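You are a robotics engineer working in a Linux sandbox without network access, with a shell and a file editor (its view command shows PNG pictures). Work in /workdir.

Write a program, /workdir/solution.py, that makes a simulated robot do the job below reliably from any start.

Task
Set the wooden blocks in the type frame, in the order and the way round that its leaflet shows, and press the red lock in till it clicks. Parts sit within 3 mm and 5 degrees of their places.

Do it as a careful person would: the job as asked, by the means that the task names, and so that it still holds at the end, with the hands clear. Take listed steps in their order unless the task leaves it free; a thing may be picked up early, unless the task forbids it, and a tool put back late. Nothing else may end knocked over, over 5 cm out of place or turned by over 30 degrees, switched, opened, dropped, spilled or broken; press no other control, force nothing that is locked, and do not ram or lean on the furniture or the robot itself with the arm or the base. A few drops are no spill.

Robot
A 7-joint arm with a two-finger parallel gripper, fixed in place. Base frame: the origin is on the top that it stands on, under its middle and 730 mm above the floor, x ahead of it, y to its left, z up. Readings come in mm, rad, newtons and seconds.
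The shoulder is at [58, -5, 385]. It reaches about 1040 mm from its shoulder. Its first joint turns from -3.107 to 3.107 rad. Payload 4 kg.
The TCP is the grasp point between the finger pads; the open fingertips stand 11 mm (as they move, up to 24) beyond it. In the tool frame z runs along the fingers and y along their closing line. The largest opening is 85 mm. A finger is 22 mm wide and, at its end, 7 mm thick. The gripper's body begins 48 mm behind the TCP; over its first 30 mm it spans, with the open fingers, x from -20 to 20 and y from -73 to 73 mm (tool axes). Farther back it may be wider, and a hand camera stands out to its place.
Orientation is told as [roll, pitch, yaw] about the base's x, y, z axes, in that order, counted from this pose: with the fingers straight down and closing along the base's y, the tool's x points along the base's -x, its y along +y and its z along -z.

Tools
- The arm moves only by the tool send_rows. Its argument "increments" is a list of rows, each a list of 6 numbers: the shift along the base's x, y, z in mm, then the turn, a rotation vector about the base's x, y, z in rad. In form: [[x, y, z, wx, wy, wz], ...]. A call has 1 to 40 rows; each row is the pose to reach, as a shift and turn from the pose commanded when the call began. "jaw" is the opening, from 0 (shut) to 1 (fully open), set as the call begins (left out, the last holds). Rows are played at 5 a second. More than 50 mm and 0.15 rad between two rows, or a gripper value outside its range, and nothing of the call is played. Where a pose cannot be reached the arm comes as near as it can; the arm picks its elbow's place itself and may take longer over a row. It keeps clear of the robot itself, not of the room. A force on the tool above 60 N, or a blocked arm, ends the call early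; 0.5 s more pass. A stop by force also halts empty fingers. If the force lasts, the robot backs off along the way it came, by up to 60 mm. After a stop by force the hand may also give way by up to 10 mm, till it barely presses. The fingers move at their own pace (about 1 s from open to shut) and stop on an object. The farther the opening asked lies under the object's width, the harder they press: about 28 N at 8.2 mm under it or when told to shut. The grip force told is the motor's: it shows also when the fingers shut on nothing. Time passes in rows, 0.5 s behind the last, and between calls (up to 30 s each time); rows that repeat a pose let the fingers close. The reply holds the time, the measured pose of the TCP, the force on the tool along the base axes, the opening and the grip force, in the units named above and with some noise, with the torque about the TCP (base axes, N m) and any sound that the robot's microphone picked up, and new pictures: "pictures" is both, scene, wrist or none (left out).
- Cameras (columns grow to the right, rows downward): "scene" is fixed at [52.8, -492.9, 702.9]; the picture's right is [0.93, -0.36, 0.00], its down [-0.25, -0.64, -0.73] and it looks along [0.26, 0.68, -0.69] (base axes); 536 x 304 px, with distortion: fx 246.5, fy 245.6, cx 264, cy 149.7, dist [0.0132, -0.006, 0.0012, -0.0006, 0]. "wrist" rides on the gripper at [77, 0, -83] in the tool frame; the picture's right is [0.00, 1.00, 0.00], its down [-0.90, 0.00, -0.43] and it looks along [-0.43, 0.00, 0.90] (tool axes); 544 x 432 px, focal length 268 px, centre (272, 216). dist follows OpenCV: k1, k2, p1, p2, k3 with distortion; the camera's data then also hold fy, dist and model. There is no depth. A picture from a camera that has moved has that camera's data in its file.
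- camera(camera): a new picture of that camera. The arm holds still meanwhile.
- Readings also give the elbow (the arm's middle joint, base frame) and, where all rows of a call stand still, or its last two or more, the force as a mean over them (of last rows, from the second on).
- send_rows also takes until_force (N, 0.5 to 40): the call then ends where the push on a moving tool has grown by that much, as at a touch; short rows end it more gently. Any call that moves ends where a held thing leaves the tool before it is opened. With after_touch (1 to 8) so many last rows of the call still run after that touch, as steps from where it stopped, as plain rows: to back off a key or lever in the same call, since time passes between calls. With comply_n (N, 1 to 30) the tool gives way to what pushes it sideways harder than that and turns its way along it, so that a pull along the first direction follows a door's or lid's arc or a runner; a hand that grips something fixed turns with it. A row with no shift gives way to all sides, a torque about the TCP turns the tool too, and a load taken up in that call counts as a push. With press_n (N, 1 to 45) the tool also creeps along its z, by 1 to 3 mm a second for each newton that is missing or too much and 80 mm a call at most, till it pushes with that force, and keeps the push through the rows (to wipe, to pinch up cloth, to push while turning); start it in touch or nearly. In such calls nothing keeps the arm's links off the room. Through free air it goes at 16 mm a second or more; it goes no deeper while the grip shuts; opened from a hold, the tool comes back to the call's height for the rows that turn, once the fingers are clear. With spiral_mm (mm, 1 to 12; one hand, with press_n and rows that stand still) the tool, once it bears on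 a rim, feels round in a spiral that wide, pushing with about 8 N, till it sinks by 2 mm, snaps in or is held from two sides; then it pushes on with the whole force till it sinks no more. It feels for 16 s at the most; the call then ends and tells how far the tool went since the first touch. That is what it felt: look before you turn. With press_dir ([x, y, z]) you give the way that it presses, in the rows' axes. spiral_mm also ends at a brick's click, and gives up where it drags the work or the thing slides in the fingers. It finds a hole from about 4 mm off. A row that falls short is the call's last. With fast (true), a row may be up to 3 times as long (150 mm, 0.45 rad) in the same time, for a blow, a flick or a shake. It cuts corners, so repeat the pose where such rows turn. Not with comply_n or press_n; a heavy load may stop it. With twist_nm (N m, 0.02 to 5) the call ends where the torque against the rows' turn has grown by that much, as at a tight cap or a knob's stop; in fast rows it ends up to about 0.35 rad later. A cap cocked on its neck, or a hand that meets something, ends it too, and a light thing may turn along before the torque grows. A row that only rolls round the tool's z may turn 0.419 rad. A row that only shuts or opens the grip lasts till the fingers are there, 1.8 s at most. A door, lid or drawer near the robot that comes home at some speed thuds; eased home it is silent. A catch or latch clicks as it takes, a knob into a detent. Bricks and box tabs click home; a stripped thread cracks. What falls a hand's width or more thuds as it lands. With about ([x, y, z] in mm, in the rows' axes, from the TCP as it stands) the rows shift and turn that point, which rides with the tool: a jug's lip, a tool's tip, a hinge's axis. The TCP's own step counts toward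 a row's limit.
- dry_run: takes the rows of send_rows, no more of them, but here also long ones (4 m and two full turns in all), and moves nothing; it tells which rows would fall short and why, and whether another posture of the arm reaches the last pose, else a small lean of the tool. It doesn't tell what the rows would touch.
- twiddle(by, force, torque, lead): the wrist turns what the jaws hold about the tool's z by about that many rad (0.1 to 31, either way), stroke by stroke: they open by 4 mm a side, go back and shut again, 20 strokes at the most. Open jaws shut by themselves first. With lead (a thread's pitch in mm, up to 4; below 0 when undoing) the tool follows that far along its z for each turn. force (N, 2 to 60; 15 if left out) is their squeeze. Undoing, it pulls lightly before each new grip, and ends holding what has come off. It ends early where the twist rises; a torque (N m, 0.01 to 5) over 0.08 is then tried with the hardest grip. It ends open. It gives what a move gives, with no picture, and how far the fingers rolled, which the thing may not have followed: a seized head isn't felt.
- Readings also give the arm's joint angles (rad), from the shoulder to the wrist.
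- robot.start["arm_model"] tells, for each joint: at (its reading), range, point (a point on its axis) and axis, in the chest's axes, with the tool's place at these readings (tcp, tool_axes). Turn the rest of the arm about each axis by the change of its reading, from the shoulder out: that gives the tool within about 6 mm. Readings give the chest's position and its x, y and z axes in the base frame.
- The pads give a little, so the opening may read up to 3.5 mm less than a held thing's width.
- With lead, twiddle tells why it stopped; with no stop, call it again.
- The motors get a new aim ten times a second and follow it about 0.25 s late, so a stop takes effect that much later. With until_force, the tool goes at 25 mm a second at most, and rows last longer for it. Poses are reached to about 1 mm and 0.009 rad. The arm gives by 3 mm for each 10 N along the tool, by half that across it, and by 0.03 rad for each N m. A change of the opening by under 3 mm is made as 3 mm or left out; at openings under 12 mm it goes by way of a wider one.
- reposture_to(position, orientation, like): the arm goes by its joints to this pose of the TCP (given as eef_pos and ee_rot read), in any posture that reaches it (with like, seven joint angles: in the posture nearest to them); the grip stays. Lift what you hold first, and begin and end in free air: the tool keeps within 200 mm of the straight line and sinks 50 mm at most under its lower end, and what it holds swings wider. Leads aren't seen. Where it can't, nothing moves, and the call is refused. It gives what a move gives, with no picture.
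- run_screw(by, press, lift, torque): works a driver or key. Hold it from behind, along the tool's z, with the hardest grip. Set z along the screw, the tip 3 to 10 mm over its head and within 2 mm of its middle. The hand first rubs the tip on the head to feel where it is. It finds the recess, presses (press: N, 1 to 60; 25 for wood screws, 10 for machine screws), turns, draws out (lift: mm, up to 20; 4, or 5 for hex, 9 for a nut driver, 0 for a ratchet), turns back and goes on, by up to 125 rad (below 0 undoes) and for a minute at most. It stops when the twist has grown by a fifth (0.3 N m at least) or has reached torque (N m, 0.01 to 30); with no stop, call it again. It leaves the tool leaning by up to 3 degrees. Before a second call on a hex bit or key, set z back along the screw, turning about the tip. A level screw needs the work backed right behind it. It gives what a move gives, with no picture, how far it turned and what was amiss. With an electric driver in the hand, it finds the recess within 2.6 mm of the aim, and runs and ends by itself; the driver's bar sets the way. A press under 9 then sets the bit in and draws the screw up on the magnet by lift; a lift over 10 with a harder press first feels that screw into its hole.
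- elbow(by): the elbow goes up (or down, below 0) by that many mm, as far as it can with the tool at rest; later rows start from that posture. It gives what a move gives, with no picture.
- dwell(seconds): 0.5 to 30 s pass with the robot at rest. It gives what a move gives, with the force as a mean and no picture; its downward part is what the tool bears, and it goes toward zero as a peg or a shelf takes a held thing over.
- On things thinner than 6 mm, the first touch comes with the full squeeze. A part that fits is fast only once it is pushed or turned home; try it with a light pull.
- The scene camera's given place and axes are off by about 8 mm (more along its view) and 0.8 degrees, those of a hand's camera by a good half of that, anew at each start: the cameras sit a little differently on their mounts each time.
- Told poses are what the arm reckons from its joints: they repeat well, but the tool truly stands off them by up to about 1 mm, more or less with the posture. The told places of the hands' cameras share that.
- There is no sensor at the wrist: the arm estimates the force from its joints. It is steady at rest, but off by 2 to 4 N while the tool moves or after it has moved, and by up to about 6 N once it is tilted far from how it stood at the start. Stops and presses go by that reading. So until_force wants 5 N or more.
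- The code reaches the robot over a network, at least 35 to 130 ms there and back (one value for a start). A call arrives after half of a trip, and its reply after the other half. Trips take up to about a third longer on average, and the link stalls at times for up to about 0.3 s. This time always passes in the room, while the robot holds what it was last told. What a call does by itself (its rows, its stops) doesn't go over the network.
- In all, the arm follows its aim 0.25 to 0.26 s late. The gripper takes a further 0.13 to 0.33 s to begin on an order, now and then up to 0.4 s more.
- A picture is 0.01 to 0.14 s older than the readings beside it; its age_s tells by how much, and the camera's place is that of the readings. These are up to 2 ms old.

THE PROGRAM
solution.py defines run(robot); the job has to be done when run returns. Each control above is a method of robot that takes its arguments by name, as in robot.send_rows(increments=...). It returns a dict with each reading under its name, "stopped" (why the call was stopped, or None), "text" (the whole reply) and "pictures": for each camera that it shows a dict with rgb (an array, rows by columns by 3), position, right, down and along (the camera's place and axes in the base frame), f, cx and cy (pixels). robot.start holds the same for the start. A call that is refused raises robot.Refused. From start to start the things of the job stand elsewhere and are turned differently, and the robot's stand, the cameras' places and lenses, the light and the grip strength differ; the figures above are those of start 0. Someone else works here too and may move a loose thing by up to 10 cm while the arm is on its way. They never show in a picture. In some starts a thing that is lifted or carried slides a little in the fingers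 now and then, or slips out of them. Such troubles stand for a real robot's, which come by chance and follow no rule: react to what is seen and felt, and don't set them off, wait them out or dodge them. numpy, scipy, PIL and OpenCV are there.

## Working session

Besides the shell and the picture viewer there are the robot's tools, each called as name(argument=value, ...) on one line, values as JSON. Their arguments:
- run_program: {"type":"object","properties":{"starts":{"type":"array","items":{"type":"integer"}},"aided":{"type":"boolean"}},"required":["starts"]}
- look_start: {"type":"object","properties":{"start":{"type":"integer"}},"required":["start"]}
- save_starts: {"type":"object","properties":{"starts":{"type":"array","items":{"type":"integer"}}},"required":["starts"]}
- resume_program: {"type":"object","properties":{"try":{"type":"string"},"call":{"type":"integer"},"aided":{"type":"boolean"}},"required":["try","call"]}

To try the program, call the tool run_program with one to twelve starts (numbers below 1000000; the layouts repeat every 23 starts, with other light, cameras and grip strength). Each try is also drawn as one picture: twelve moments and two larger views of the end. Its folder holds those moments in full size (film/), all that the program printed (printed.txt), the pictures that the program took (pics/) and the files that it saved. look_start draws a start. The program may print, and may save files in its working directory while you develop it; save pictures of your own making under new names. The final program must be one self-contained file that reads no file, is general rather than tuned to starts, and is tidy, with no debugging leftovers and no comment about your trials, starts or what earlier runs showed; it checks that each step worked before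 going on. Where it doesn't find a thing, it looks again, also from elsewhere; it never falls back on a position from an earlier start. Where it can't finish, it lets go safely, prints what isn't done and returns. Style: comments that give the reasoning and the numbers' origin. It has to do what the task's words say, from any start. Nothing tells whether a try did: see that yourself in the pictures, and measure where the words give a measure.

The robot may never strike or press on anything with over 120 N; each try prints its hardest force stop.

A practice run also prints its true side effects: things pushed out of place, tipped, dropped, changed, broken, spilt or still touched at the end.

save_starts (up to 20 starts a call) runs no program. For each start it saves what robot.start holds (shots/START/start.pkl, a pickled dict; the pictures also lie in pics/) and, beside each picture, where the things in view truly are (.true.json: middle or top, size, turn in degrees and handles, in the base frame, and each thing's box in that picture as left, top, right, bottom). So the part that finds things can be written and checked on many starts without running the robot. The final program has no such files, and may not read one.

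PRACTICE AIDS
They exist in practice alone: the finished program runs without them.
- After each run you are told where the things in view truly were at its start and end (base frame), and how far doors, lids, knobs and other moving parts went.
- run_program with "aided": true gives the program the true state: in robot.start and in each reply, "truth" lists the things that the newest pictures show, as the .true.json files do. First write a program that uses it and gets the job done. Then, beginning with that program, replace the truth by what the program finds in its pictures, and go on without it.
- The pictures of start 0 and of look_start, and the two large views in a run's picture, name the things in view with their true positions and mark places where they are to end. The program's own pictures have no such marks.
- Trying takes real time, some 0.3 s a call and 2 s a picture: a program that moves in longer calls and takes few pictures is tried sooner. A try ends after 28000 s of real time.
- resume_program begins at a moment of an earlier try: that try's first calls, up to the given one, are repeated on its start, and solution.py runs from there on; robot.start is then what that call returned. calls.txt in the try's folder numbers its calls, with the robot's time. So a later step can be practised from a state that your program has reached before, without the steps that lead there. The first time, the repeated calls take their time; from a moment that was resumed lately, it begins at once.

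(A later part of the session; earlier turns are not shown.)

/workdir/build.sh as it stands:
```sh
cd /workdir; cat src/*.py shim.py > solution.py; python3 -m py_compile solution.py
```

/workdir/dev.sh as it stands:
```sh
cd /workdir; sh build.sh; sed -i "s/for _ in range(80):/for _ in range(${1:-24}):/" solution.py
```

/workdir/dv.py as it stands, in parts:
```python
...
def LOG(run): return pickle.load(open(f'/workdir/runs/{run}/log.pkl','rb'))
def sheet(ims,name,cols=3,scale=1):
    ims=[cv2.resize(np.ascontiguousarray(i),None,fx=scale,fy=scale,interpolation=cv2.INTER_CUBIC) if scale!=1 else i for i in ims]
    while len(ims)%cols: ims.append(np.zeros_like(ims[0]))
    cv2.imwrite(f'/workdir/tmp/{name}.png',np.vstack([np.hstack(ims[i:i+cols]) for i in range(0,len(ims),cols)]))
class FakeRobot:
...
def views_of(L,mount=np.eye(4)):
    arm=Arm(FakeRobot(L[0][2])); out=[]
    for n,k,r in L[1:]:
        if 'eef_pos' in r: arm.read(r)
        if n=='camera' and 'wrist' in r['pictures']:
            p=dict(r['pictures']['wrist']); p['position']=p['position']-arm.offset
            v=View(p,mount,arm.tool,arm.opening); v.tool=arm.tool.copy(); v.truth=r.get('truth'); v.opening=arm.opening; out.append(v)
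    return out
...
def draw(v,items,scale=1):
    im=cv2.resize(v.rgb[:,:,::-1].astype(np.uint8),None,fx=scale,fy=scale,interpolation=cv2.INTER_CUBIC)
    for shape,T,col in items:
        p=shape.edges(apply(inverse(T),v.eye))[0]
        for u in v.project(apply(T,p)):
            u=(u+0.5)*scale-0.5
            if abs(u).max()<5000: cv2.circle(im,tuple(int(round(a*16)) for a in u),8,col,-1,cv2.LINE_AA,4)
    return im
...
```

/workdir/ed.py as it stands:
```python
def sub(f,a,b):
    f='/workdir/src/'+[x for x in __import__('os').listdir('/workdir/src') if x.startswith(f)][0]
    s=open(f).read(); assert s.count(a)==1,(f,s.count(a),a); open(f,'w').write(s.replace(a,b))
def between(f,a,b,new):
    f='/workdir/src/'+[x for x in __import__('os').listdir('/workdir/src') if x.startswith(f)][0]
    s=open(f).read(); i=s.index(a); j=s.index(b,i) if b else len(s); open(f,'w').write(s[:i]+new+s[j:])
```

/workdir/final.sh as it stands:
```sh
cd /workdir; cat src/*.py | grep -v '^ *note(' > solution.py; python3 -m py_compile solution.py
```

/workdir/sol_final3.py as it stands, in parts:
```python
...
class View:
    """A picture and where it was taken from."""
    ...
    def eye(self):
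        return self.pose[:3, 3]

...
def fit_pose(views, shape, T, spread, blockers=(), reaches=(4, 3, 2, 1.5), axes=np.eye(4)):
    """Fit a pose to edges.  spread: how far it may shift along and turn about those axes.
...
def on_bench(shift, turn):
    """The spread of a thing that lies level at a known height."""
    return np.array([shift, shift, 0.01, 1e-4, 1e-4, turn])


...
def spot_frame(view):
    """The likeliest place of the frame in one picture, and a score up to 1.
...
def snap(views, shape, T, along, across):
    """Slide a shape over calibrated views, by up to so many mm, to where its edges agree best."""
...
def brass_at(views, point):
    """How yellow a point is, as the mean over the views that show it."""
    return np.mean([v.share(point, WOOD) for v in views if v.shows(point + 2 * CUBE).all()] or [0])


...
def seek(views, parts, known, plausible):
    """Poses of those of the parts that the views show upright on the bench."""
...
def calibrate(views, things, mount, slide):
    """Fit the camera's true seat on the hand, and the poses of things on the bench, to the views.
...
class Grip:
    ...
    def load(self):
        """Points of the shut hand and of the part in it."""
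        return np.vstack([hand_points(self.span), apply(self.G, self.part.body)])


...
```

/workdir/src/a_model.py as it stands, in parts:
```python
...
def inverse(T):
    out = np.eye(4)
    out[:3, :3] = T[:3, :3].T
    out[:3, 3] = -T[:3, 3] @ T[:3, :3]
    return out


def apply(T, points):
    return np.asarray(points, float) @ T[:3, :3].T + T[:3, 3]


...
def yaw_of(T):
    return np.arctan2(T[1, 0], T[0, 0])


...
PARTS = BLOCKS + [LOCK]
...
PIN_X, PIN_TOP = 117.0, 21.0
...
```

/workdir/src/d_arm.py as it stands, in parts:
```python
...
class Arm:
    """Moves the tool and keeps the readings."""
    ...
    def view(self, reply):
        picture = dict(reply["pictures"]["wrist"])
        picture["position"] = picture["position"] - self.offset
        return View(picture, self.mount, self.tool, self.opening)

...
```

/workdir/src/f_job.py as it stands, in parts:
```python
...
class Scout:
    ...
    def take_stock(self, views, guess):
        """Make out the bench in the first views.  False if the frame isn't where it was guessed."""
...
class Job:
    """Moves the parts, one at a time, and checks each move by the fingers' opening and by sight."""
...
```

```bash
cd /workdir; python3 - <<'EOF'
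import cv2,glob,numpy as np
fs=sorted(glob.glob('runs/040_start1023/film/*.png')); ims=[cv2.imread(f,0).astype(np.float32) for f in fs]; h,w=ims[0].shape; print(h,w)
y0,y1,x0,x1=int(.80*h),int(.97*h),int(.44*w),int(.56*w)
t=ims[0][y0:y1,x0:x1]
for f,i in zip(fs,ims):
    (dx,dy),r=cv2.phaseCorrelate(t,i[y0:y1,x0:x1]); print(f[-12:],'%.2f %.2f %.2f'%(dx,dy,r))
EOF
python3 - <<'EOF'
import json,glob,numpy as np
np.set_printoptions(precision=2,suppress=True)
for f in sorted(glob.glob('/workdir/runs/040_start1023/pics/*wrist.json'))[:14]:
    d=json.load(open(f)); print(f[-14:],d['position'],d['right'])
EOF
sed -n 1,34p runs/040_start1023/calls.txt | tr '\n' ';'
```

```text
400 640
lm/00_0s.png 0.00 0.00 1.00
m/01_18s.png 0.05 0.04 1.11
m/02_61s.png 0.05 0.04 1.11
m/03_93s.png 0.07 0.03 1.11
/04_111s.png 0.06 0.04 1.11
/05_135s.png 0.05 0.04 1.11
/06_162s.png 0.05 0.05 1.11
/07_191s.png 0.06 0.03 1.11
/08_229s.png 0.06 0.04 1.11
/09_257s.png 0.06 0.03 1.11
/10_305s.png 0.06 0.03 1.11
/11_342s.png 0.00 0.00 1.00
000_wrist.json [467.2, 10.0, 336.7] [-0.0021, 1.0, -0.0002]
005_wrist.json [302.5, 261.4, 373.7] [0.7376, 0.6753, -0.001]
009_wrist.json [571.4, 73.7, 373.6] [0.1484, -0.989, -0.002]
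012_wrist.json [468.7, 21.8, 372.9] [-0.9938, -0.1111, 0.0]
016_wrist.json [444.0, -2.5, 373.3] [-0.9977, -0.0681, -0.0004]
018_wrist.json [550.5, 45.4, 373.3] [0.0932, -0.9956, 0.0016]
022_wrist.json [378.7, 262.8, 373.3] [0.8047, 0.5937, 0.0006]
025_wrist.json [547.5, 342.2, 253.0] [0.9172, 0.3986, 0.0012]
028_wrist.json [430.4, 51.6, 253.2] [0.9905, -0.137, 0.0051]
032_wrist.json [349.4, -157.7, 253.6] [-0.9824, 0.1869, -0.0031]
037_wrist.json [616.8, 72.1, 253.4] [-0.9424, -0.3345, 0.0015]
041_wrist.json [665.6, 423.9, 157.8] [0.4157, -0.9095, 0.0014]
050_wrist.json [383.8, 79.3, 158.0] [0.708, -0.7063, -0.0013]
058_wrist.json [380.3, 74.3, 158.4] [0.7081, -0.7061, -0.0015]
1 1.1 s send_rows;2 7.2 s elbow;3 10.1 s send_rows;4 10.1 s camera;5 12.6 s send_rows;6 14.8 s send_rows;7 14.9 s camera;8 18.1 s send_rows;9 18.2 s camera;10 46.0 s camera;11 54.9 s send_rows;12 55.0 s camera;13 58.1 s send_rows;14 58.2 s camera;15 60.5 s send_rows;16 62.7 s send_rows;17 62.8 s camera;18 85.6 s send_rows;19 85.7 s camera;20 87.8 s send_rows;21 89.8 s send_rows;22 89.8 s camera;23 92.9 s send_rows;24 95.9 s send_rows;25 96.0 s camera;26 97.8 s elbow;27 99.7 s send_rows;28 101.5 s send_rows;29 101.6 s camera;30 105.5 s send_rows;31 107.4 s send_rows;32 107.5 s camera;33 108.8 s send_rows;34 111.2 s send_rows;
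```

```bash
cd /workdir; export OMP_NUM_THREADS=1; cat > t66.py <<'EOF'
from dv import *
import json,os
def pic(run,name):
    d=json.load(open(f'runs/{run}/pics/{name}.json')); d['rgb']=cv2.imread(f'runs/{run}/pics/{name}.png')[:,:,::-1]; d['position']=np.array(d['position']); return d
if __name__=='__main__':
  for run in sorted(os.path.basename(p) for p in glob.glob('/workdir/runs/04[012]_*')):
    n=len(glob.glob(f'runs/{run}/pics/*scene.png'))
    if n>1:
        for name in ('000_scene','000_wrist'):
            s,T=spot_frame(View(pic(run,name))); print(run,n,name,'%.2f'%s,T[:2,3],np.degrees(yaw_of(T)))
EOF
timeout 300 python3 t66.py; ls runs/040_start1023/pics/*.png | head -8
```

```text
040_start1023 2 000_scene 0.58 [424.26 134.35] 45.0
040_start1023 2 000_wrist 0.38 [403.76  88.54] 42.5
041_start1028 2 000_scene 0.49 [ 372.5 -225. ] 0.0
041_start1028 2 000_wrist 0.61 [ 365.  -222.5] 0.0
042_start2008 2 000_scene 0.71 [385.37  74.25] 45.0
042_start2008 2 000_wrist 0.48 [404.82  93.69] 45.0
runs/040_start1023/pics/000_scene.png
runs/040_start1023/pics/000_wrist.png
runs/040_start1023/pics/005_wrist.png
runs/040_start1023/pics/009_wrist.png
runs/040_start1023/pics/012_wrist.png
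runs/040_start1023/pics/013_scene.png
runs/040_start1023/pics/016_wrist.png
runs/040_start1023/pics/018_wrist.png
```

```bash
cd /workdir; export OMP_NUM_THREADS=1; cat > t67.py <<'EOF'
from t66 import *
L0=LOG('039_start225'); a0=Arm(FakeRobot(L0[0][2])); v0=a0.view(L0[0][2]); CT=inverse(a0.tool)@v0.told
def wv(run,name):
    p=pic(run,name); told=View(p).told
    return View(p,np.eye(4),told@inverse(CT),85)
for run in ('040_start1023','041_start1028','042_start2008'):
    names=sorted(os.path.basename(p)[:-4] for p in glob.glob(f'runs/{run}/pics/*.png'))
    k=[i for i,n in enumerate(names) if 'scene' in n][1]; print(run,names[:k+1])
    guess=max((spot_frame(View(pic(run,n))) for n in names[:2]),key=lambda s:s[0])[1]
    for rng in (30,50):
        views=[wv(run,n) for n in names[2:5]]
        pl=lambda point: np.all(np.abs(apply(inverse(guess), point)[:2]) < (385, 280))
        mount,parts,sound=calibrate(views,seek(views,PARTS,{},pl),np.eye(4),16)
        frame,support=fit_pose(views,FrameShape,snap(views,FrameShape,guess,rng,rng),on_bench(3,0.02),reaches=(2,1.5))
        print('  ',rng,len(parts),sound,frame[:2,3],'%.2f'%support,[round(brass_at(views,apply(frame,(x,0,PIN_TOP-2))),2) for x in (PIN_X,-PIN_X)])
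EOF
timeout 500 python3 t67.py
```

```text
040_start1023 ['000_scene', '000_wrist', '005_wrist', '009_wrist', '012_wrist', '013_scene']
calibrate 19 0.9734712230215827 [ 2.7  -1.89 -3.23] [-0.83  4.53 -3.92]
   30 8 True [415.72 110.12] 0.79 [np.float64(0.0), np.float64(0.0)]
calibrate 19 0.9734712230215827 [ 2.7  -1.89 -3.23] [-0.83  4.53 -3.92]
   50 8 True [407.37 101.79] 0.90 [np.float64(1.0), np.float64(0.0)]
041_start1028 ['000_scene', '000_wrist', '004_wrist', '006_wrist', '011_wrist', '012_scene']
calibrate 19 0.9920300046882325 [0.86 4.06 5.13] [ 1.69 -0.2  -1.09]
   30 8 True [ 359.37 -215.95] 0.97 [np.float64(1.0), np.float64(0.0)]
calibrate 19 0.9920300046882325 [0.86 4.06 5.13] [ 1.69 -0.2  -1.09]
   50 8 True [ 359.37 -215.95] 0.97 [np.float64(1.0), np.float64(0.0)]
042_start2008 ['000_scene', '000_wrist', '005_wrist', '009_wrist', '011_wrist', '012_scene']
calibrate 19 0.9809848854217454 [-0.71 -2.21 -4.01] [11.63  1.22  2.12]
   30 7 True [397.42  93.2 ] 0.84 [np.float64(0.0), np.float64(0.0)]
calibrate 19 0.9809848854217454 [-0.71 -2.21 -4.01] [11.63  1.22  2.12]
   50 7 True [405.93 101.69] 0.93 [np.float64(1.0), np.float64(0.0)]
```

```bash
cd /workdir; export OMP_NUM_THREADS=1; sed -i 's/^for run in (/for run in () if __name__!="__main__" else (/' t67.py; cat > t68.py <<'EOF'
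from t67 import *
run='041_start1028'; names=['000_scene','000_wrist','004_wrist','006_wrist','011_wrist']
guess=max((spot_frame(View(pic(run,n))) for n in names[:2]),key=lambda s:s[0])[1]
job=Job(FakeRobot(L0[0][2])); views=[wv(run,n) for n in names[2:]]
print(job.scout.take_stock(views,guess),{p.name:T[:2,3] for p,T in job.parts.items()})
sheet([draw(v,[(FrameShape,job.room.frame,(0,255,0))]+[(p,T,(0,0,255)) for p,T in job.parts.items()]) for v in views],'a',3)
EOF
timeout 500 python3 t68.py; sed -n 1,24p runs/041_start1028/calls.txt | tr '\n' ';'; ls runs/041_start1028/pics/*.png | head -12 | xargs -n1 basename | tr '\n' ' '
```

```text
calibrate 19 0.9920300046882325 [0.86 4.06 5.13] [ 1.69 -0.2  -1.09]
stock 8 0.9671848013816926 1.0 0.0
leaflet 0.988477 [ 45.45 198.62]
leaflet 0.988477 [ 45.45 198.62]
leaflet 0.988477 [ 45.45 198.62]
calibrate 21 0.9896030245746692 [0.93 4.04 5.55] [ 1.84 -0.49 -0.55]
fit_all [ 359.35 -215.98] -0.40326172178027686 []
True {'lock': array([ 566.13, -107.67]), 'T': array([ 450.8 , -347.68]), 'P': array([ 321.48, -343.13]), 'leaf': array([ 172.49, -315.13]), 'N': array([ 320.25, -143.07]), 'R': array([ 155.89, -230.12]), 'drop': array([ 631.75, -326.46]), 'I': array([  74.95, -367.74])}
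1 0.9 s send_rows;2 7.0 s send_rows;3 7.1 s camera;4 10.2 s send_rows;5 10.3 s camera;6 12.7 s send_rows;7 14.5 s elbow;8 16.7 s send_rows;9 16.8 s camera;10 42.5 s camera;11 51.6 s send_rows;12 51.7 s camera;13 54.2 s send_rows;14 56.4 s send_rows;15 56.5 s camera;16 59.7 s send_rows;17 59.8 s camera;18 91.4 s send_rows;19 91.5 s camera;20 93.7 s send_rows;21 95.7 s send_rows;22 95.8 s camera;23 99.0 s send_rows;24 102.0 s send_rows;000_scene.png 000_wrist.png 004_wrist.png 006_wrist.png 011_wrist.png 012_scene.png 015_wrist.png 018_wrist.png 021_wrist.png 024_wrist.png 027_wrist.png 031_wrist.png 
```

```bash
cd /workdir; sh dev.sh 0; grep -n 'range(0)' solution.py
```

```text
1955:        for _ in range(0):                     # ten attempts a part
```

run_program(starts=[1028])

```text
start 1028: the program ran to its end; ended at 114 s after 30 calls; force stops 0; side effects: none; picture: runs/043_start1028/film.png
truly, at the start (base frame, mm): drop block middle [632.0, -323.0, 12.0], turned 179.0 degrees; letter t block middle [452.0, -346.0, 12.0], turned 78.0 degrees; letter n block middle [320.0, -143.0, 12.0], turned 76.0 degrees; letter i block middle [77.0, -368.0, 12.0], turned -61.0 degrees; letter r block middle [157.0, -230.0, 12.0], turned -153.0 degrees; letter p block middle [323.0, -342.0, 12.0], turned 101.0 degrees; leaf block middle [174.0, -315.0, 12.0], turned -3.0 degrees; red lock middle [565.0, -106.0, 10.0], turned 13.0 degrees
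truly, at the end (base frame, mm): drop block middle [632.0, -323.0, 12.0], turned 179.0 degrees; letter t block middle [452.0, -346.0, 12.0], turned 78.0 degrees; letter n block middle [320.0, -143.0, 12.0], turned 76.0 degrees; letter i block middle [77.0, -368.0, 12.0], turned -61.0 degrees; letter r block middle [157.0, -230.0, 12.0], turned -153.0 degrees; letter p block middle [323.0, -342.0, 12.0], turned 101.0 degrees; leaf block middle [174.0, -315.0, 12.0], turned -3.0 degrees; red lock middle [565.0, -106.0, 10.0], turned 13.0 degrees; type leaflet middle [384.0, 78.0, 133.0], turned 7.0 degrees; scrap tray middle [805.0, -215.0, 13.0], turned 0.0 degrees
truly, parts that move: kit box inner wall turns from 90 (shut) to 0 (open) degrees: 0 at the start, 0 to 0 on the way, 0 at the end; kit box wall top turns from 90 (shut) to 0 (open) degrees: -0 at the start, -0 to -0 on the way, -0 at the end
Not done: too many attempts failed.  The lock is not pressed in; blocks not set: drop, T, N, I, R, P, leaf.
```

```bash
cd /workdir; cp sol_final3.py solution.py; grep -v '^   #' runs/043_start1028/notes.txt | cut -c1-200
```

```text
calibrate 18 0.99 [0.96 4.35 4.8 ] [ 2.11 -0.3  -2.02]
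stock 8 0.86 0.0 0.0
calibrate 18 0.99 [0.51 4.1  5.13] [ 1.84  0.03 -2.77]
stock 8 0.96 1.0 0.0
leaflet 0.98424834 [ 45.34 199.58]
leaflet 0.98424834 [ 45.34 199.58]
leaflet 0.98424834 [ 45.34 199.58]
calibrate 21 0.98 [0.68 3.95 5.17] [ 1.65 -0.47 -2.07]
fit_all [ 359.58 -215.47] -0.28 []
calibrate 39 0.98 [0.53 4.11 5.81] [ 2.37  0.17 -3.66]
fit_all [ 359.58 -215.52] -0.19 []
```

```bash
cd /workdir; export OMP_NUM_THREADS=1; cat > t69.py <<'EOF'
from dv import *
import dv,os
dv.note=lambda *a:None
for run in ['043_start1028']+sorted(os.path.basename(p) for p in glob.glob('/workdir/runs/03[89]_*')):
    L=LOG(run); S=pickle.load(open(f'/workdir/runs/{run}/states.pkl','rb')); F=S[max(S)]['frame']
    job=Job(FakeRobot(L[0][2])); G=[spot_frame(v) for v in (View(L[0][2]['pictures']['scene']),job.scout.first_view)]
    guess=max(G,key=lambda s:s[0])[1]; out=[]
    for rng in (30,60):
        views=views_of(L,S[max(S)]['mount'])[:3]; t=time.time()
        T=snap(views,FrameShape,guess,rng,30); out.append('%s %.1fs'%((inverse(F)@T)[:2,3].round(),time.time()-t))
    print(run[-4:],['%.2f %s'%(s,(inverse(F)@T)[:2,3].round()) for s,T in G],out,flush=True)
EOF
timeout 570 python3 t69.py
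```

```text
1028 ['0.49 [13. -9.]', '0.64 [-37.  -7.]'] ['[-11.  -0.] 2.8s', '[-0.  0.] 5.5s']
t207 ['0.85 [-3. 24.]', '0.68 [5. 7.]'] ['[-1.  0.] 3.2s', '[-1.  0.] 5.3s']
t208 ['0.90 [ 0. -4.]', '0.15 [88. 95.]'] ['[ 0. -0.] 3.0s', '[ 0. -0.] 6.4s']
t209 ['0.71 [-15. -23.]', '0.68 [-12.  -3.]'] ['[0. 0.] 2.3s', '[0. 0.] 4.8s']
t210 ['0.70 [ 17. -13.]', '0.47 [-23.  -0.]'] ['[-0.  0.] 4.2s', '[-0.  0.] 6.8s']
t211 ['0.31 [-48.   3.]', '0.15 [-40.  90.]'] ['[-25.  -0.] 3.1s', '[ 0. -0.] 4.7s']
t212 ['0.92 [ -3. -13.]', '0.32 [-5. -8.]'] ['[ 0. -0.] 3.0s', '[ 0. -0.] 5.7s']
t213 ['0.72 [ 6. 16.]', '0.44 [-12. -10.]'] ['[-0. -0.] 3.2s', '[-0. -0.] 5.5s']
t214 ['0.61 [40.  9.]', '0.16 [-175.  -52.]'] ['[10.  1.] 2.9s', '[0. 1.] 5.2s']
t215 ['0.55 [-18. -28.]', '0.15 [433.  18.]'] ['[-1.  1.] 2.7s', '[-1.  1.] 4.5s']
t216 ['0.80 [  3. -13.]', '0.30 [ 3. 10.]'] ['[-0.  0.] 2.2s', '[-0.  0.] 4.1s']
t217 ['0.83 [-22.  -7.]', '0.54 [-10.  15.]'] ['[-0. -0.] 2.5s', '[-0. -0.] 4.7s']
t218 ['0.77 [ 5. 10.]', '0.73 [0. 5.]'] ['[ 0. -0.] 2.2s', '[ 0. -0.] 4.2s']
t219 ['0.73 [-28.   9.]', '0.63 [12.  9.]'] ['[0. 0.] 2.3s', '[0. 0.] 4.5s']
t220 ['0.63 [-24.  -3.]', '0.60 [-7.  5.]'] ['[-0.  0.] 2.0s', '[-0.  0.] 3.9s']
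t221 ['0.63 [  3. -28.]', '0.46 [-2. -8.]'] ['[0. 0.] 2.0s', '[0. 0.] 3.8s']
t222 ['0.85 [ 8. -6.]', '0.28 [-14.   1.]'] ['[-0. -0.] 2.1s', '[-0. -0.] 4.4s']
t223 ['0.80 [ -2. -10.]', '0.45 [-7. -7.]'] ['[1. 0.] 2.2s', '[1. 0.] 4.1s']
t224 ['0.67 [-10. -13.]', '0.57 [-13.  -3.]'] ['[0. 0.] 1.9s', '[0. 0.] 4.0s']
t225 ['0.89 [-15. -20.]', '0.46 [33. 17.]'] ['[1. 1.] 2.3s', '[1. 1.] 4.7s']
t226 ['0.58 [13.  9.]', '0.15 [  52. -161.]'] ['[-1.  2.] 1.7s', '[-1.  2.] 2.8s']
t227 ['0.65 [-15. -20.]', '0.47 [-18.   3.]'] ['[-0.  0.] 2.2s', '[-0.  0.] 5.0s']
t228 ['0.57 [-15. -28.]', '0.40 [-15.   2.]'] ['[-1.  0.] 2.5s', '[-1.  0.] 5.1s']
t229 ['0.65 [-18. -10.]', '0.66 [10. -7.]'] ['[ 2. -0.] 2.7s', '[ 2. -0.] 5.7s']
```

```bash
cd /workdir; export OMP_NUM_THREADS=1; python3 - <<'EOF'
from ed import sub
sub('f','''        frame, support = fit_pose(views, FrameShape, snap(views, FrameShape, guess, 30, 30),
''','''        # The guess comes from one far picture, and may be 50 mm out along the frame and 30 across.
        frame, support = fit_pose(views, FrameShape, snap(views, FrameShape, guess, 60, 40),
''')
EOF
sed -i 's/for rng in (30,60):/for rng in (60,):/; s/guess,rng,30)/guess,rng,40)/' t69.py; timeout 570 python3 t69.py | sed 's/.*\] \[/[/' | tr '\n' ' '; sh final.sh; python3 lint.py; cp solution.py sol_final4.py; rm -rf src_v10; cp -r src src_v10
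```

```text
['[-0.  0.] 6.7s'] ['[-1.  0.] 6.5s'] ['[ 0. -0.] 6.6s'] ['[0. 0.] 5.6s'] ['[-0.  0.] 7.8s'] ['[ 0. -0.] 7.5s'] ['[ 0. -0.] 7.6s'] ['[-0. -0.] 8.2s'] ['[0. 1.] 10.3s'] ['[-1.  1.] 6.6s'] ['[-0.  0.] 6.2s'] ['[-0. -0.] 6.9s'] ['[ 0. -0.] 8.0s'] ['[0. 0.] 6.5s'] ['[-0.  0.] 5.3s'] ['[0. 0.] 5.3s'] ['[-0. -0.] 6.3s'] ['[1. 0.] 6.1s'] ['[0. 0.] 5.5s'] ['[1. 1.] 6.2s'] ['[-1.  2.] 3.4s'] ['[-0.  0.] 5.1s'] ['[-1.  0.] 4.9s'] ['[ 2. -0.] 6.0s'] unused local snap {'row'}
unused local edges {'eye'}
undefined set()
lines 1959 longest 104 []
```

run_program(starts=[3002,3003,3004,3005,3006,3007,3008,3009,3010,3011,3012])

```text
start 3002: the program ran to its end; ended at 446 s after 256 calls; force stops 0; side effects: none; picture: runs/044_start3002/film.png
truly, at the start (base frame, mm): drop block middle [658.0, 211.0, 12.0], turned -135.0 degrees; letter t block middle [583.0, 149.0, 12.0], turned 12.0 degrees; letter n block middle [583.0, 262.0, 12.0], turned 50.0 degrees; letter i block middle [382.0, -8.0, 12.0], turned 150.0 degrees; letter r block middle [502.0, 333.0, 12.0], turned -76.0 degrees; letter p block middle [402.0, -132.0, 12.0], turned 179.0 degrees; leaf block middle [374.0, 246.0, 12.0], turned -116.0 degrees; red lock middle [484.0, -25.0, 10.0], turned 103.0 degrees
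truly, at the end (base frame, mm): drop block middle [325.0, 21.0, 20.0], turned 45.0 degrees; letter t block middle [345.0, 41.0, 20.0], turned 45.0 degrees; letter n block middle [371.0, 66.0, 20.0], turned 45.0 degrees; letter i block middle [391.0, 87.0, 20.0], turned -135.0 degrees; letter r block middle [411.0, 107.0, 20.0], turned 45.0 degrees; letter p block middle [436.0, 132.0, 20.0], turned 45.0 degrees; leaf block middle [464.0, 161.0, 20.0], turned 45.0 degrees; red lock middle [489.0, 185.0, 18.0], turned 45.0 degrees; type leaflet middle [290.0, 399.0, 133.0], turned 48.0 degrees; scrap tray middle [721.0, 417.0, 13.0], turned 45.0 degrees
The lock is not in the fingers; seeking it again.

start 3003: the program ran to its end; ended at 397 s after 218 calls; force stops 0; side effects: none; picture: runs/044_start3003/film.png
truly, at the start (base frame, mm): drop block middle [435.0, 322.0, 12.0], turned 54.0 degrees; letter t block middle [553.0, 372.0, 12.0], turned -95.0 degrees; letter n block middle [352.0, 255.0, 12.0], turned 95.0 degrees; letter i block middle [240.0, -16.0, 12.0], turned -93.0 degrees; letter r block middle [481.0, 130.0, 12.0], turned -35.0 degrees; letter p block middle [190.0, -88.0, 12.0], turned -83.0 degrees; leaf block middle [416.0, 3.0, 12.0], turned 101.0 degrees; red lock middle [571.0, 203.0, 10.0], turned 3.0 degrees; type leaflet middle [220.0, 342.0, 133.0], turned 57.0 degrees; scrap tray middle [686.0, 453.0, 13.0], turned 45.0 degrees
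truly, at the end (base frame, mm): drop block middle [290.0, 56.0, 20.0], turned 45.0 degrees; letter t block middle [311.0, 77.0, 20.0], turned 45.0 degrees; letter n block middle [336.0, 102.0, 20.0], turned 45.0 degrees; letter i block middle [357.0, 123.0, 20.0], turned -135.0 degrees; letter r block middle [376.0, 143.0, 20.0], turned 45.0 degrees; letter p block middle [402.0, 168.0, 20.0], turned 45.0 degrees; leaf block middle [429.0, 196.0, 20.0], turned 45.0 degrees; red lock middle [454.0, 221.0, 18.0], turned 45.0 degrees; type leaflet middle [220.0, 342.0, 133.0], turned 57.0 degrees; scrap tray middle [686.0, 453.0, 13.0], turned 45.0 degrees
truly, parts that move: kit box inner wall turns from 90 (shut) to 0 (open) degrees: 0 at the start, 0 to 0 on the way, 0 at the end; kit box wall top turns from 90 (shut) to 0 (open) degrees: -0 at the start, -0 to -0 on the way, -0 at the end; kit box front wall turns from 90 (shut) to 0 (open) degrees: -0 at the start, -0 to -0 on the way, -0 at the end; kit box left front ear turns from 90 (shut) to 0 (open) degrees: -0 at the start, -0 to -0 on the way, -0 at the end
The drop is not in the fingers; seeking it again.
The P is not in the fingers; seeking it again.

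start 3004: the program ran to its end; ended at 330 s after 189 calls; force stops 0; side effects: none; picture: runs/044_start3004/film.png
truly, at the start (base frame, mm): drop block middle [598.0, -88.0, 12.0], turned -5.0 degrees; letter t block middle [274.0, -111.0, 12.0], turned -171.0 degrees; letter n block middle [389.0, -303.0, 12.0], turned -111.0 degrees; letter i block middle [109.0, -251.0, 12.0], turned 137.0 degrees; letter r block middle [510.0, -107.0, 12.0], turned 145.0 degrees; letter p block middle [176.0, -83.0, 12.0], turned 48.0 degrees; leaf block middle [145.0, -344.0, 12.0], turned 46.0 degrees; red lock middle [477.0, -345.0, 10.0], turned 160.0 degrees; type leaflet middle [413.0, 91.0, 133.0], turned -2.0 degrees; scrap tray middle [805.0, -215.0, 13.0], turned 0.0 degrees
truly, at the end (base frame, mm): drop block middle [244.0, -215.0, 20.0], turned 0.0 degrees; letter t block middle [273.0, -215.0, 20.0], turned 0.0 degrees; letter n block middle [309.0, -215.0, 20.0], turned 0.0 degrees; letter i block middle [338.0, -215.0, 20.0], turned -180.0 degrees; letter r block middle [367.0, -215.0, 20.0], turned 0.0 degrees; letter p block middle [403.0, -215.0, 20.0], turned 0.0 degrees; leaf block middle [442.0, -215.0, 20.0], turned 0.0 degrees; red lock middle [477.0, -215.0, 18.0], turned -180.0 degrees; type leaflet middle [413.0, 91.0, 133.0], turned -2.0 degrees; scrap tray middle [805.0, -215.0, 13.0], turned 0.0 degrees

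start 3005: the program ran to its end; ended at 309 s after 167 calls; force stops 0; side effects: none; picture: runs/044_start3005/film.png
truly, at the start (base frame, mm): drop block middle [629.0, 160.0, 12.0], turned 146.0 degrees; letter t block middle [576.0, 397.0, 12.0], turned 75.0 degrees; letter n block middle [500.0, 79.0, 12.0], turned 49.0 degrees; letter i block middle [348.0, -15.0, 12.0], turned -81.0 degrees; letter r block middle [505.0, -18.0, 12.0], turned -43.0 degrees; letter p block middle [274.0, 180.0, 12.0], turned -145.0 degrees; leaf block middle [296.0, -93.0, 12.0], turned 93.0 degrees; red lock middle [466.0, 340.0, 10.0], turned -151.0 degrees; type leaflet middle [221.0, 332.0, 133.0], turned 54.0 degrees; scrap tray middle [686.0, 453.0, 13.0], turned 45.0 degrees
truly, at the end (base frame, mm): drop block middle [290.0, 56.0, 20.0], turned 45.0 degrees; letter t block middle [310.0, 77.0, 20.0], turned 45.0 degrees; letter n block middle [335.0, 102.0, 20.0], turned 45.0 degrees; letter i block middle [356.0, 122.0, 20.0], turned 45.0 degrees; letter r block middle [376.0, 142.0, 20.0], turned 45.0 degrees; letter p block middle [401.0, 168.0, 20.0], turned 45.0 degrees; leaf block middle [429.0, 196.0, 20.0], turned 45.0 degrees; red lock middle [454.0, 221.0, 18.0], turned -135.0 degrees; type leaflet middle [221.0, 332.0, 133.0], turned 54.0 degrees; scrap tray middle [686.0, 453.0, 13.0], turned 45.0 degrees

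start 3006: the program ran to its end; ended at 310 s after 173 calls; force stops 0; side effects: none; picture: runs/044_start3006/film.png
truly, at the start (base frame, mm): drop block middle [632.0, -323.0, 12.0], turned 179.0 degrees; letter t block middle [452.0, -345.0, 12.0], turned 78.0 degrees; letter n block middle [320.0, -142.0, 12.0], turned 76.0 degrees; letter i block middle [77.0, -368.0, 12.0], turned -61.0 degrees; letter r block middle [157.0, -230.0, 12.0], turned -153.0 degrees; letter p block middle [323.0, -342.0, 12.0], turned 101.0 degrees; leaf block middle [174.0, -315.0, 12.0], turned -3.0 degrees; red lock middle [565.0, -105.0, 10.0], turned 13.0 degrees
truly, at the end (base frame, mm): drop block middle [244.0, -215.0, 20.0], turned 0.0 degrees; letter t block middle [273.0, -215.0, 20.0], turned 0.0 degrees; letter n block middle [310.0, -215.0, 20.0], turned 180.0 degrees; letter i block middle [339.0, -215.0, 20.0], turned 0.0 degrees; letter r block middle [367.0, -215.0, 20.0], turned 0.0 degrees; letter p block middle [403.0, -215.0, 20.0], turned 0.0 degrees; leaf block middle [442.0, -215.0, 20.0], turned 0.0 degrees; red lock middle [477.0, -215.0, 18.0], turned 0.0 degrees; type leaflet middle [384.0, 79.0, 133.0], turned 7.0 degrees; scrap tray middle [805.0, -215.0, 13.0], turned 0.0 degrees
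truly, parts that move: kit box inner wall turns from 90 (shut) to 0 (open) degrees: 0 at the start, 0 to 0 on the way, 0 at the end

start 3007: the program ran to its end; ended at 361 s after 192 calls; force stops 0; side effects: none; picture: runs/044_start3007/film.png
truly, at the start (base frame, mm): drop block middle [418.0, -400.0, 12.0], turned -122.0 degrees; letter t block middle [338.0, -300.0, 12.0], turned 137.0 degrees; letter n block middle [276.0, -394.0, 12.0], turned -4.0 degrees; letter i block middle [437.0, -104.0, 12.0], turned -32.0 degrees; letter r block middle [658.0, -213.0, 12.0], turned 0.0 degrees; letter p block middle [248.0, -290.0, 12.0], turned -18.0 degrees; leaf block middle [52.0, -303.0, 12.0], turned 20.0 degrees; red lock middle [543.0, -91.0, 10.0], turned -6.0 degrees; blue ink middle [-65.0, -335.0, 14.0], turned 20.0 degrees; pink ink middle [-155.0, -355.0, 14.0], turned 20.0 degrees
truly, at the end (base frame, mm): drop block middle [244.0, -215.0, 20.0], turned 0.0 degrees; letter t block middle [273.0, -215.0, 20.0], turned 0.0 degrees; letter n block middle [309.0, -215.0, 20.0], turned 0.0 degrees; letter i block middle [338.0, -215.0, 20.0], turned 0.0 degrees; letter r block middle [366.0, -215.0, 20.0], turned 0.0 degrees; letter p block middle [403.0, -215.0, 20.0], turned 0.0 degrees; leaf block middle [442.0, -215.0, 20.0], turned 0.0 degrees; red lock middle [477.0, -215.0, 18.0], turned 0.0 degrees; type leaflet middle [429.0, 87.0, 133.0], turned -10.0 degrees; scrap tray middle [805.0, -215.0, 13.0], turned 0.0 degrees
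truly, parts that move: kit box inner wall turns from 90 (shut) to 0 (open) degrees: 0 at the start, 0 to 0 on the way, 0 at the end; kit box left front ear turns from 90 (shut) to 0 (open) degrees: -0 at the start, -0 to -0 on the way, -0 at the end; kit box front wall turns from 90 (shut) to 0 (open) degrees: -0 at the start, -0 to -0 on the way, -0 at the end; kit box right front ear turns from 90 (shut) to 0 (open) degrees: -0 at the start, -0 to -0 on the way, -0 at the end
The R is not in the fingers; seeking it again.
The leaf is not in the fingers; seeking it again.

start 3008: the program ran to its end; ended at 293 s after 163 calls; force stops 0; side effects: none; picture: runs/044_start3008/film.png
truly, at the start (base frame, mm): drop block middle [485.0, 140.0, 12.0], turned 50.0 degrees; letter t block middle [415.0, 274.0, 12.0], turned -105.0 degrees; letter n block middle [342.0, -126.0, 12.0], turned 25.0 degrees; letter i block middle [467.0, 43.0, 12.0], turned 178.0 degrees; letter r block middle [487.0, 390.0, 12.0], turned 21.0 degrees; letter p block middle [406.0, -32.0, 12.0], turned 82.0 degrees; leaf block middle [292.0, 224.0, 12.0], turned 54.0 degrees; red lock middle [585.0, 311.0, 10.0], turned 145.0 degrees
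truly, at the end (base frame, mm): drop block middle [254.0, 21.0, 20.0], turned 45.0 degrees; letter t block middle [275.0, 41.0, 20.0], turned 45.0 degrees; letter n block middle [300.0, 66.0, 20.0], turned 45.0 degrees; letter i block middle [321.0, 87.0, 20.0], turned -135.0 degrees; letter r block middle [341.0, 107.0, 20.0], turned 45.0 degrees; letter p block middle [366.0, 132.0, 20.0], turned 45.0 degrees; leaf block middle [394.0, 161.0, 20.0], turned 45.0 degrees; red lock middle [419.0, 185.0, 18.0], turned -135.0 degrees; scrap tray middle [650.0, 417.0, 13.0], turned 45.0 degrees; type leaflet middle [172.0, 460.0, 133.0], turned 45.0 degrees

start 3009: the program ran to its end; ended at 568 s after 269 calls; force stops 0; side effects: none; picture: runs/044_start3009/film.png
truly, at the start (base frame, mm): drop block middle [366.0, 445.0, 12.0], turned -26.0 degrees; letter t block middle [41.0, 343.0, 12.0], turned 22.0 degrees; letter n block middle [276.0, 130.0, 12.0], turned 140.0 degrees; letter i block middle [-103.0, 178.0, 12.0], turned 41.0 degrees; letter r block middle [222.0, 468.0, 12.0], turned -150.0 degrees; letter p block middle [146.0, 156.0, 12.0], turned 55.0 degrees; leaf block middle [335.0, 258.0, 12.0], turned 154.0 degrees; red lock middle [395.0, 370.0, 10.0], turned -165.0 degrees
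truly, at the end (base frame, mm): drop block middle [42.0, 162.0, 20.0], turned 45.0 degrees; letter t block middle [63.0, 183.0, 20.0], turned 45.0 degrees; letter n block middle [88.0, 208.0, 20.0], turned -135.0 degrees; letter i block middle [109.0, 229.0, 20.0], turned -135.0 degrees; letter r block middle [128.0, 248.0, 20.0], turned 45.0 degrees; letter p block middle [153.0, 274.0, 20.0], turned 45.0 degrees; leaf block middle [181.0, 301.0, 20.0], turned 45.0 degrees; red lock middle [206.0, 327.0, 18.0], turned -135.0 degrees; scrap tray middle [438.0, 559.0, 13.0], turned 45.0 degrees; type leaflet middle [-162.0, 401.0, 133.0], turned 52.0 degrees
truly, parts that move: kit box inner wall turns from 90 (shut) to 0 (open) degrees: 0 at the start, 0 to 0 on the way, 0 at the end; kit box wall top turns from 90 (shut) to 0 (open) degrees: -0 at the start, -0 to -0 on the way, -0 at the end
The R is not in the fingers; seeking it again.

start 3010: the program ran to its end; ended at 326 s after 177 calls; force stops 0; side effects: none; picture: runs/044_start3010/film.png
truly, at the start (base frame, mm): drop block middle [637.0, -259.0, 12.0], turned 149.0 degrees; letter t block middle [619.0, -174.0, 12.0], turned -61.0 degrees; letter n block middle [447.0, -343.0, 12.0], turned -61.0 degrees; letter i block middle [298.0, -145.0, 12.0], turned -119.0 degrees; letter r block middle [376.0, -69.0, 12.0], turned 147.0 degrees; letter p block middle [162.0, -151.0, 12.0], turned -139.0 degrees; leaf block middle [273.0, -351.0, 12.0], turned 77.0 degrees; red lock middle [563.0, -379.0, 10.0], turned -67.0 degrees; type leaflet middle [438.0, 89.0, 133.0], turned 1.0 degrees
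truly, at the end (base frame, mm): drop block middle [244.0, -215.0, 20.0], turned 0.0 degrees; letter t block middle [273.0, -215.0, 20.0], turned 0.0 degrees; letter n block middle [309.0, -215.0, 20.0], turned 0.0 degrees; letter i block middle [339.0, -215.0, 20.0], turned 180.0 degrees; letter r block middle [367.0, -215.0, 20.0], turned 0.0 degrees; letter p block middle [402.0, -215.0, 20.0], turned 0.0 degrees; leaf block middle [442.0, -215.0, 20.0], turned 0.0 degrees; red lock middle [477.0, -215.0, 18.0], turned 0.0 degrees; type leaflet middle [438.0, 89.0, 133.0], turned 1.0 degrees; scrap tray middle [805.0, -215.0, 13.0], turned 0.0 degrees
truly, parts that move: kit box inner wall turns from 90 (shut) to 0 (open) degrees: 0 at the start, 0 to 0 on the way, 0 at the end; kit box wall top turns from 90 (shut) to 0 (open) degrees: -0 at the start, -0 to -0 on the way, -0 at the end

start 3011: the program ran to its end; ended at 321 s after 176 calls; force stops 0; side effects: none; picture: runs/044_start3011/film.png
truly, at the start (base frame, mm): drop block middle [526.0, -331.0, 12.0], turned 35.0 degrees; letter t block middle [397.0, -152.0, 12.0], turned 94.0 degrees; letter n block middle [281.0, -122.0, 12.0], turned -72.0 degrees; letter i block middle [143.0, -228.0, 12.0], turned 119.0 degrees; letter r block middle [417.0, -319.0, 12.0], turned 139.0 degrees; letter p block middle [488.0, -124.0, 12.0], turned 37.0 degrees; leaf block middle [97.0, -347.0, 12.0], turned -48.0 degrees; red lock middle [652.0, -131.0, 10.0], turned 89.0 degrees; type leaflet middle [374.0, 97.0, 133.0], turned 8.0 degrees; scrap tray middle [805.0, -215.0, 13.0], turned 0.0 degrees
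truly, at the end (base frame, mm): drop block middle [244.0, -215.0, 20.0], turned 0.0 degrees; letter t block middle [273.0, -216.0, 20.0], turned 0.0 degrees; letter n block middle [310.0, -215.0, 20.0], turned 0.0 degrees; letter i block middle [339.0, -215.0, 20.0], turned 180.0 degrees; letter r block middle [367.0, -215.0, 20.0], turned 0.0 degrees; letter p block middle [403.0, -215.0, 20.0], turned 0.0 degrees; leaf block middle [442.0, -215.0, 20.0], turned 0.0 degrees; red lock middle [477.0, -215.0, 18.0], turned 180.0 degrees; type leaflet middle [374.0, 97.0, 133.0], turned 8.0 degrees; scrap tray middle [805.0, -215.0, 13.0], turned 0.0 degrees
truly, parts that move: kit box inner wall turns from 90 (shut) to 0 (open) degrees: 0 at the start, 0 to 0 on the way, 0 at the end

start 3012: the program ran to its end; ended at 372 s after 199 calls; force stops 0; side effects: none; picture: runs/044_start3012/film.png
truly, at the start (base frame, mm): drop block middle [669.0, -323.0, 12.0], turned -12.0 degrees; letter t block middle [678.0, -22.0, 12.0], turned 137.0 degrees; letter n block middle [286.0, -386.0, 12.0], turned -101.0 degrees; letter i block middle [112.0, -367.0, 12.0], turned 117.0 degrees; letter r block middle [431.0, -109.0, 12.0], turned 73.0 degrees; letter p block middle [290.0, -115.0, 12.0], turned 19.0 degrees; leaf block middle [81.0, -300.0, 12.0], turned 99.0 degrees; red lock middle [388.0, -384.0, 10.0], turned -27.0 degrees; type leaflet middle [369.0, 98.0, 133.0], turned 6.0 degrees
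truly, at the end (base frame, mm): drop block middle [244.0, -215.0, 20.0], turned 0.0 degrees; letter t block middle [273.0, -215.0, 20.0], turned 0.0 degrees; letter n block middle [310.0, -215.0, 20.0], turned 0.0 degrees; letter i block middle [339.0, -215.0, 20.0], turned 180.0 degrees; letter r block middle [367.0, -215.0, 20.0], turned 0.0 degrees; letter p block middle [403.0, -215.0, 20.0], turned 0.0 degrees; leaf block middle [442.0, -215.0, 20.0], turned 0.0 degrees; red lock middle [477.0, -215.0, 18.0], turned 0.0 degrees; type leaflet middle [369.0, 98.0, 133.0], turned 6.0 degrees; scrap tray middle [805.0, -215.0, 13.0], turned 0.0 degrees
truly, parts that move: kit box inner wall turns from 90 (shut) to 0 (open) degrees: 0 at the start, 0 to 0 on the way, 0 at the end; kit box wall top turns from 90 (shut) to 0 (open) degrees: -0 at the start, -0 to -0 on the way, -0 at the end; kit box front wall turns from 90 (shut) to 0 (open) degrees: -0 at the start, -0 to -0 on the way, -0 at the end; kit box right front ear turns from 90 (shut) to 0 (open) degrees: -0 at the start, -0 to -0 on the way, -0 at the end
The R is not in the fingers; seeking it again.
The P is not in the fingers; seeking it again.
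```

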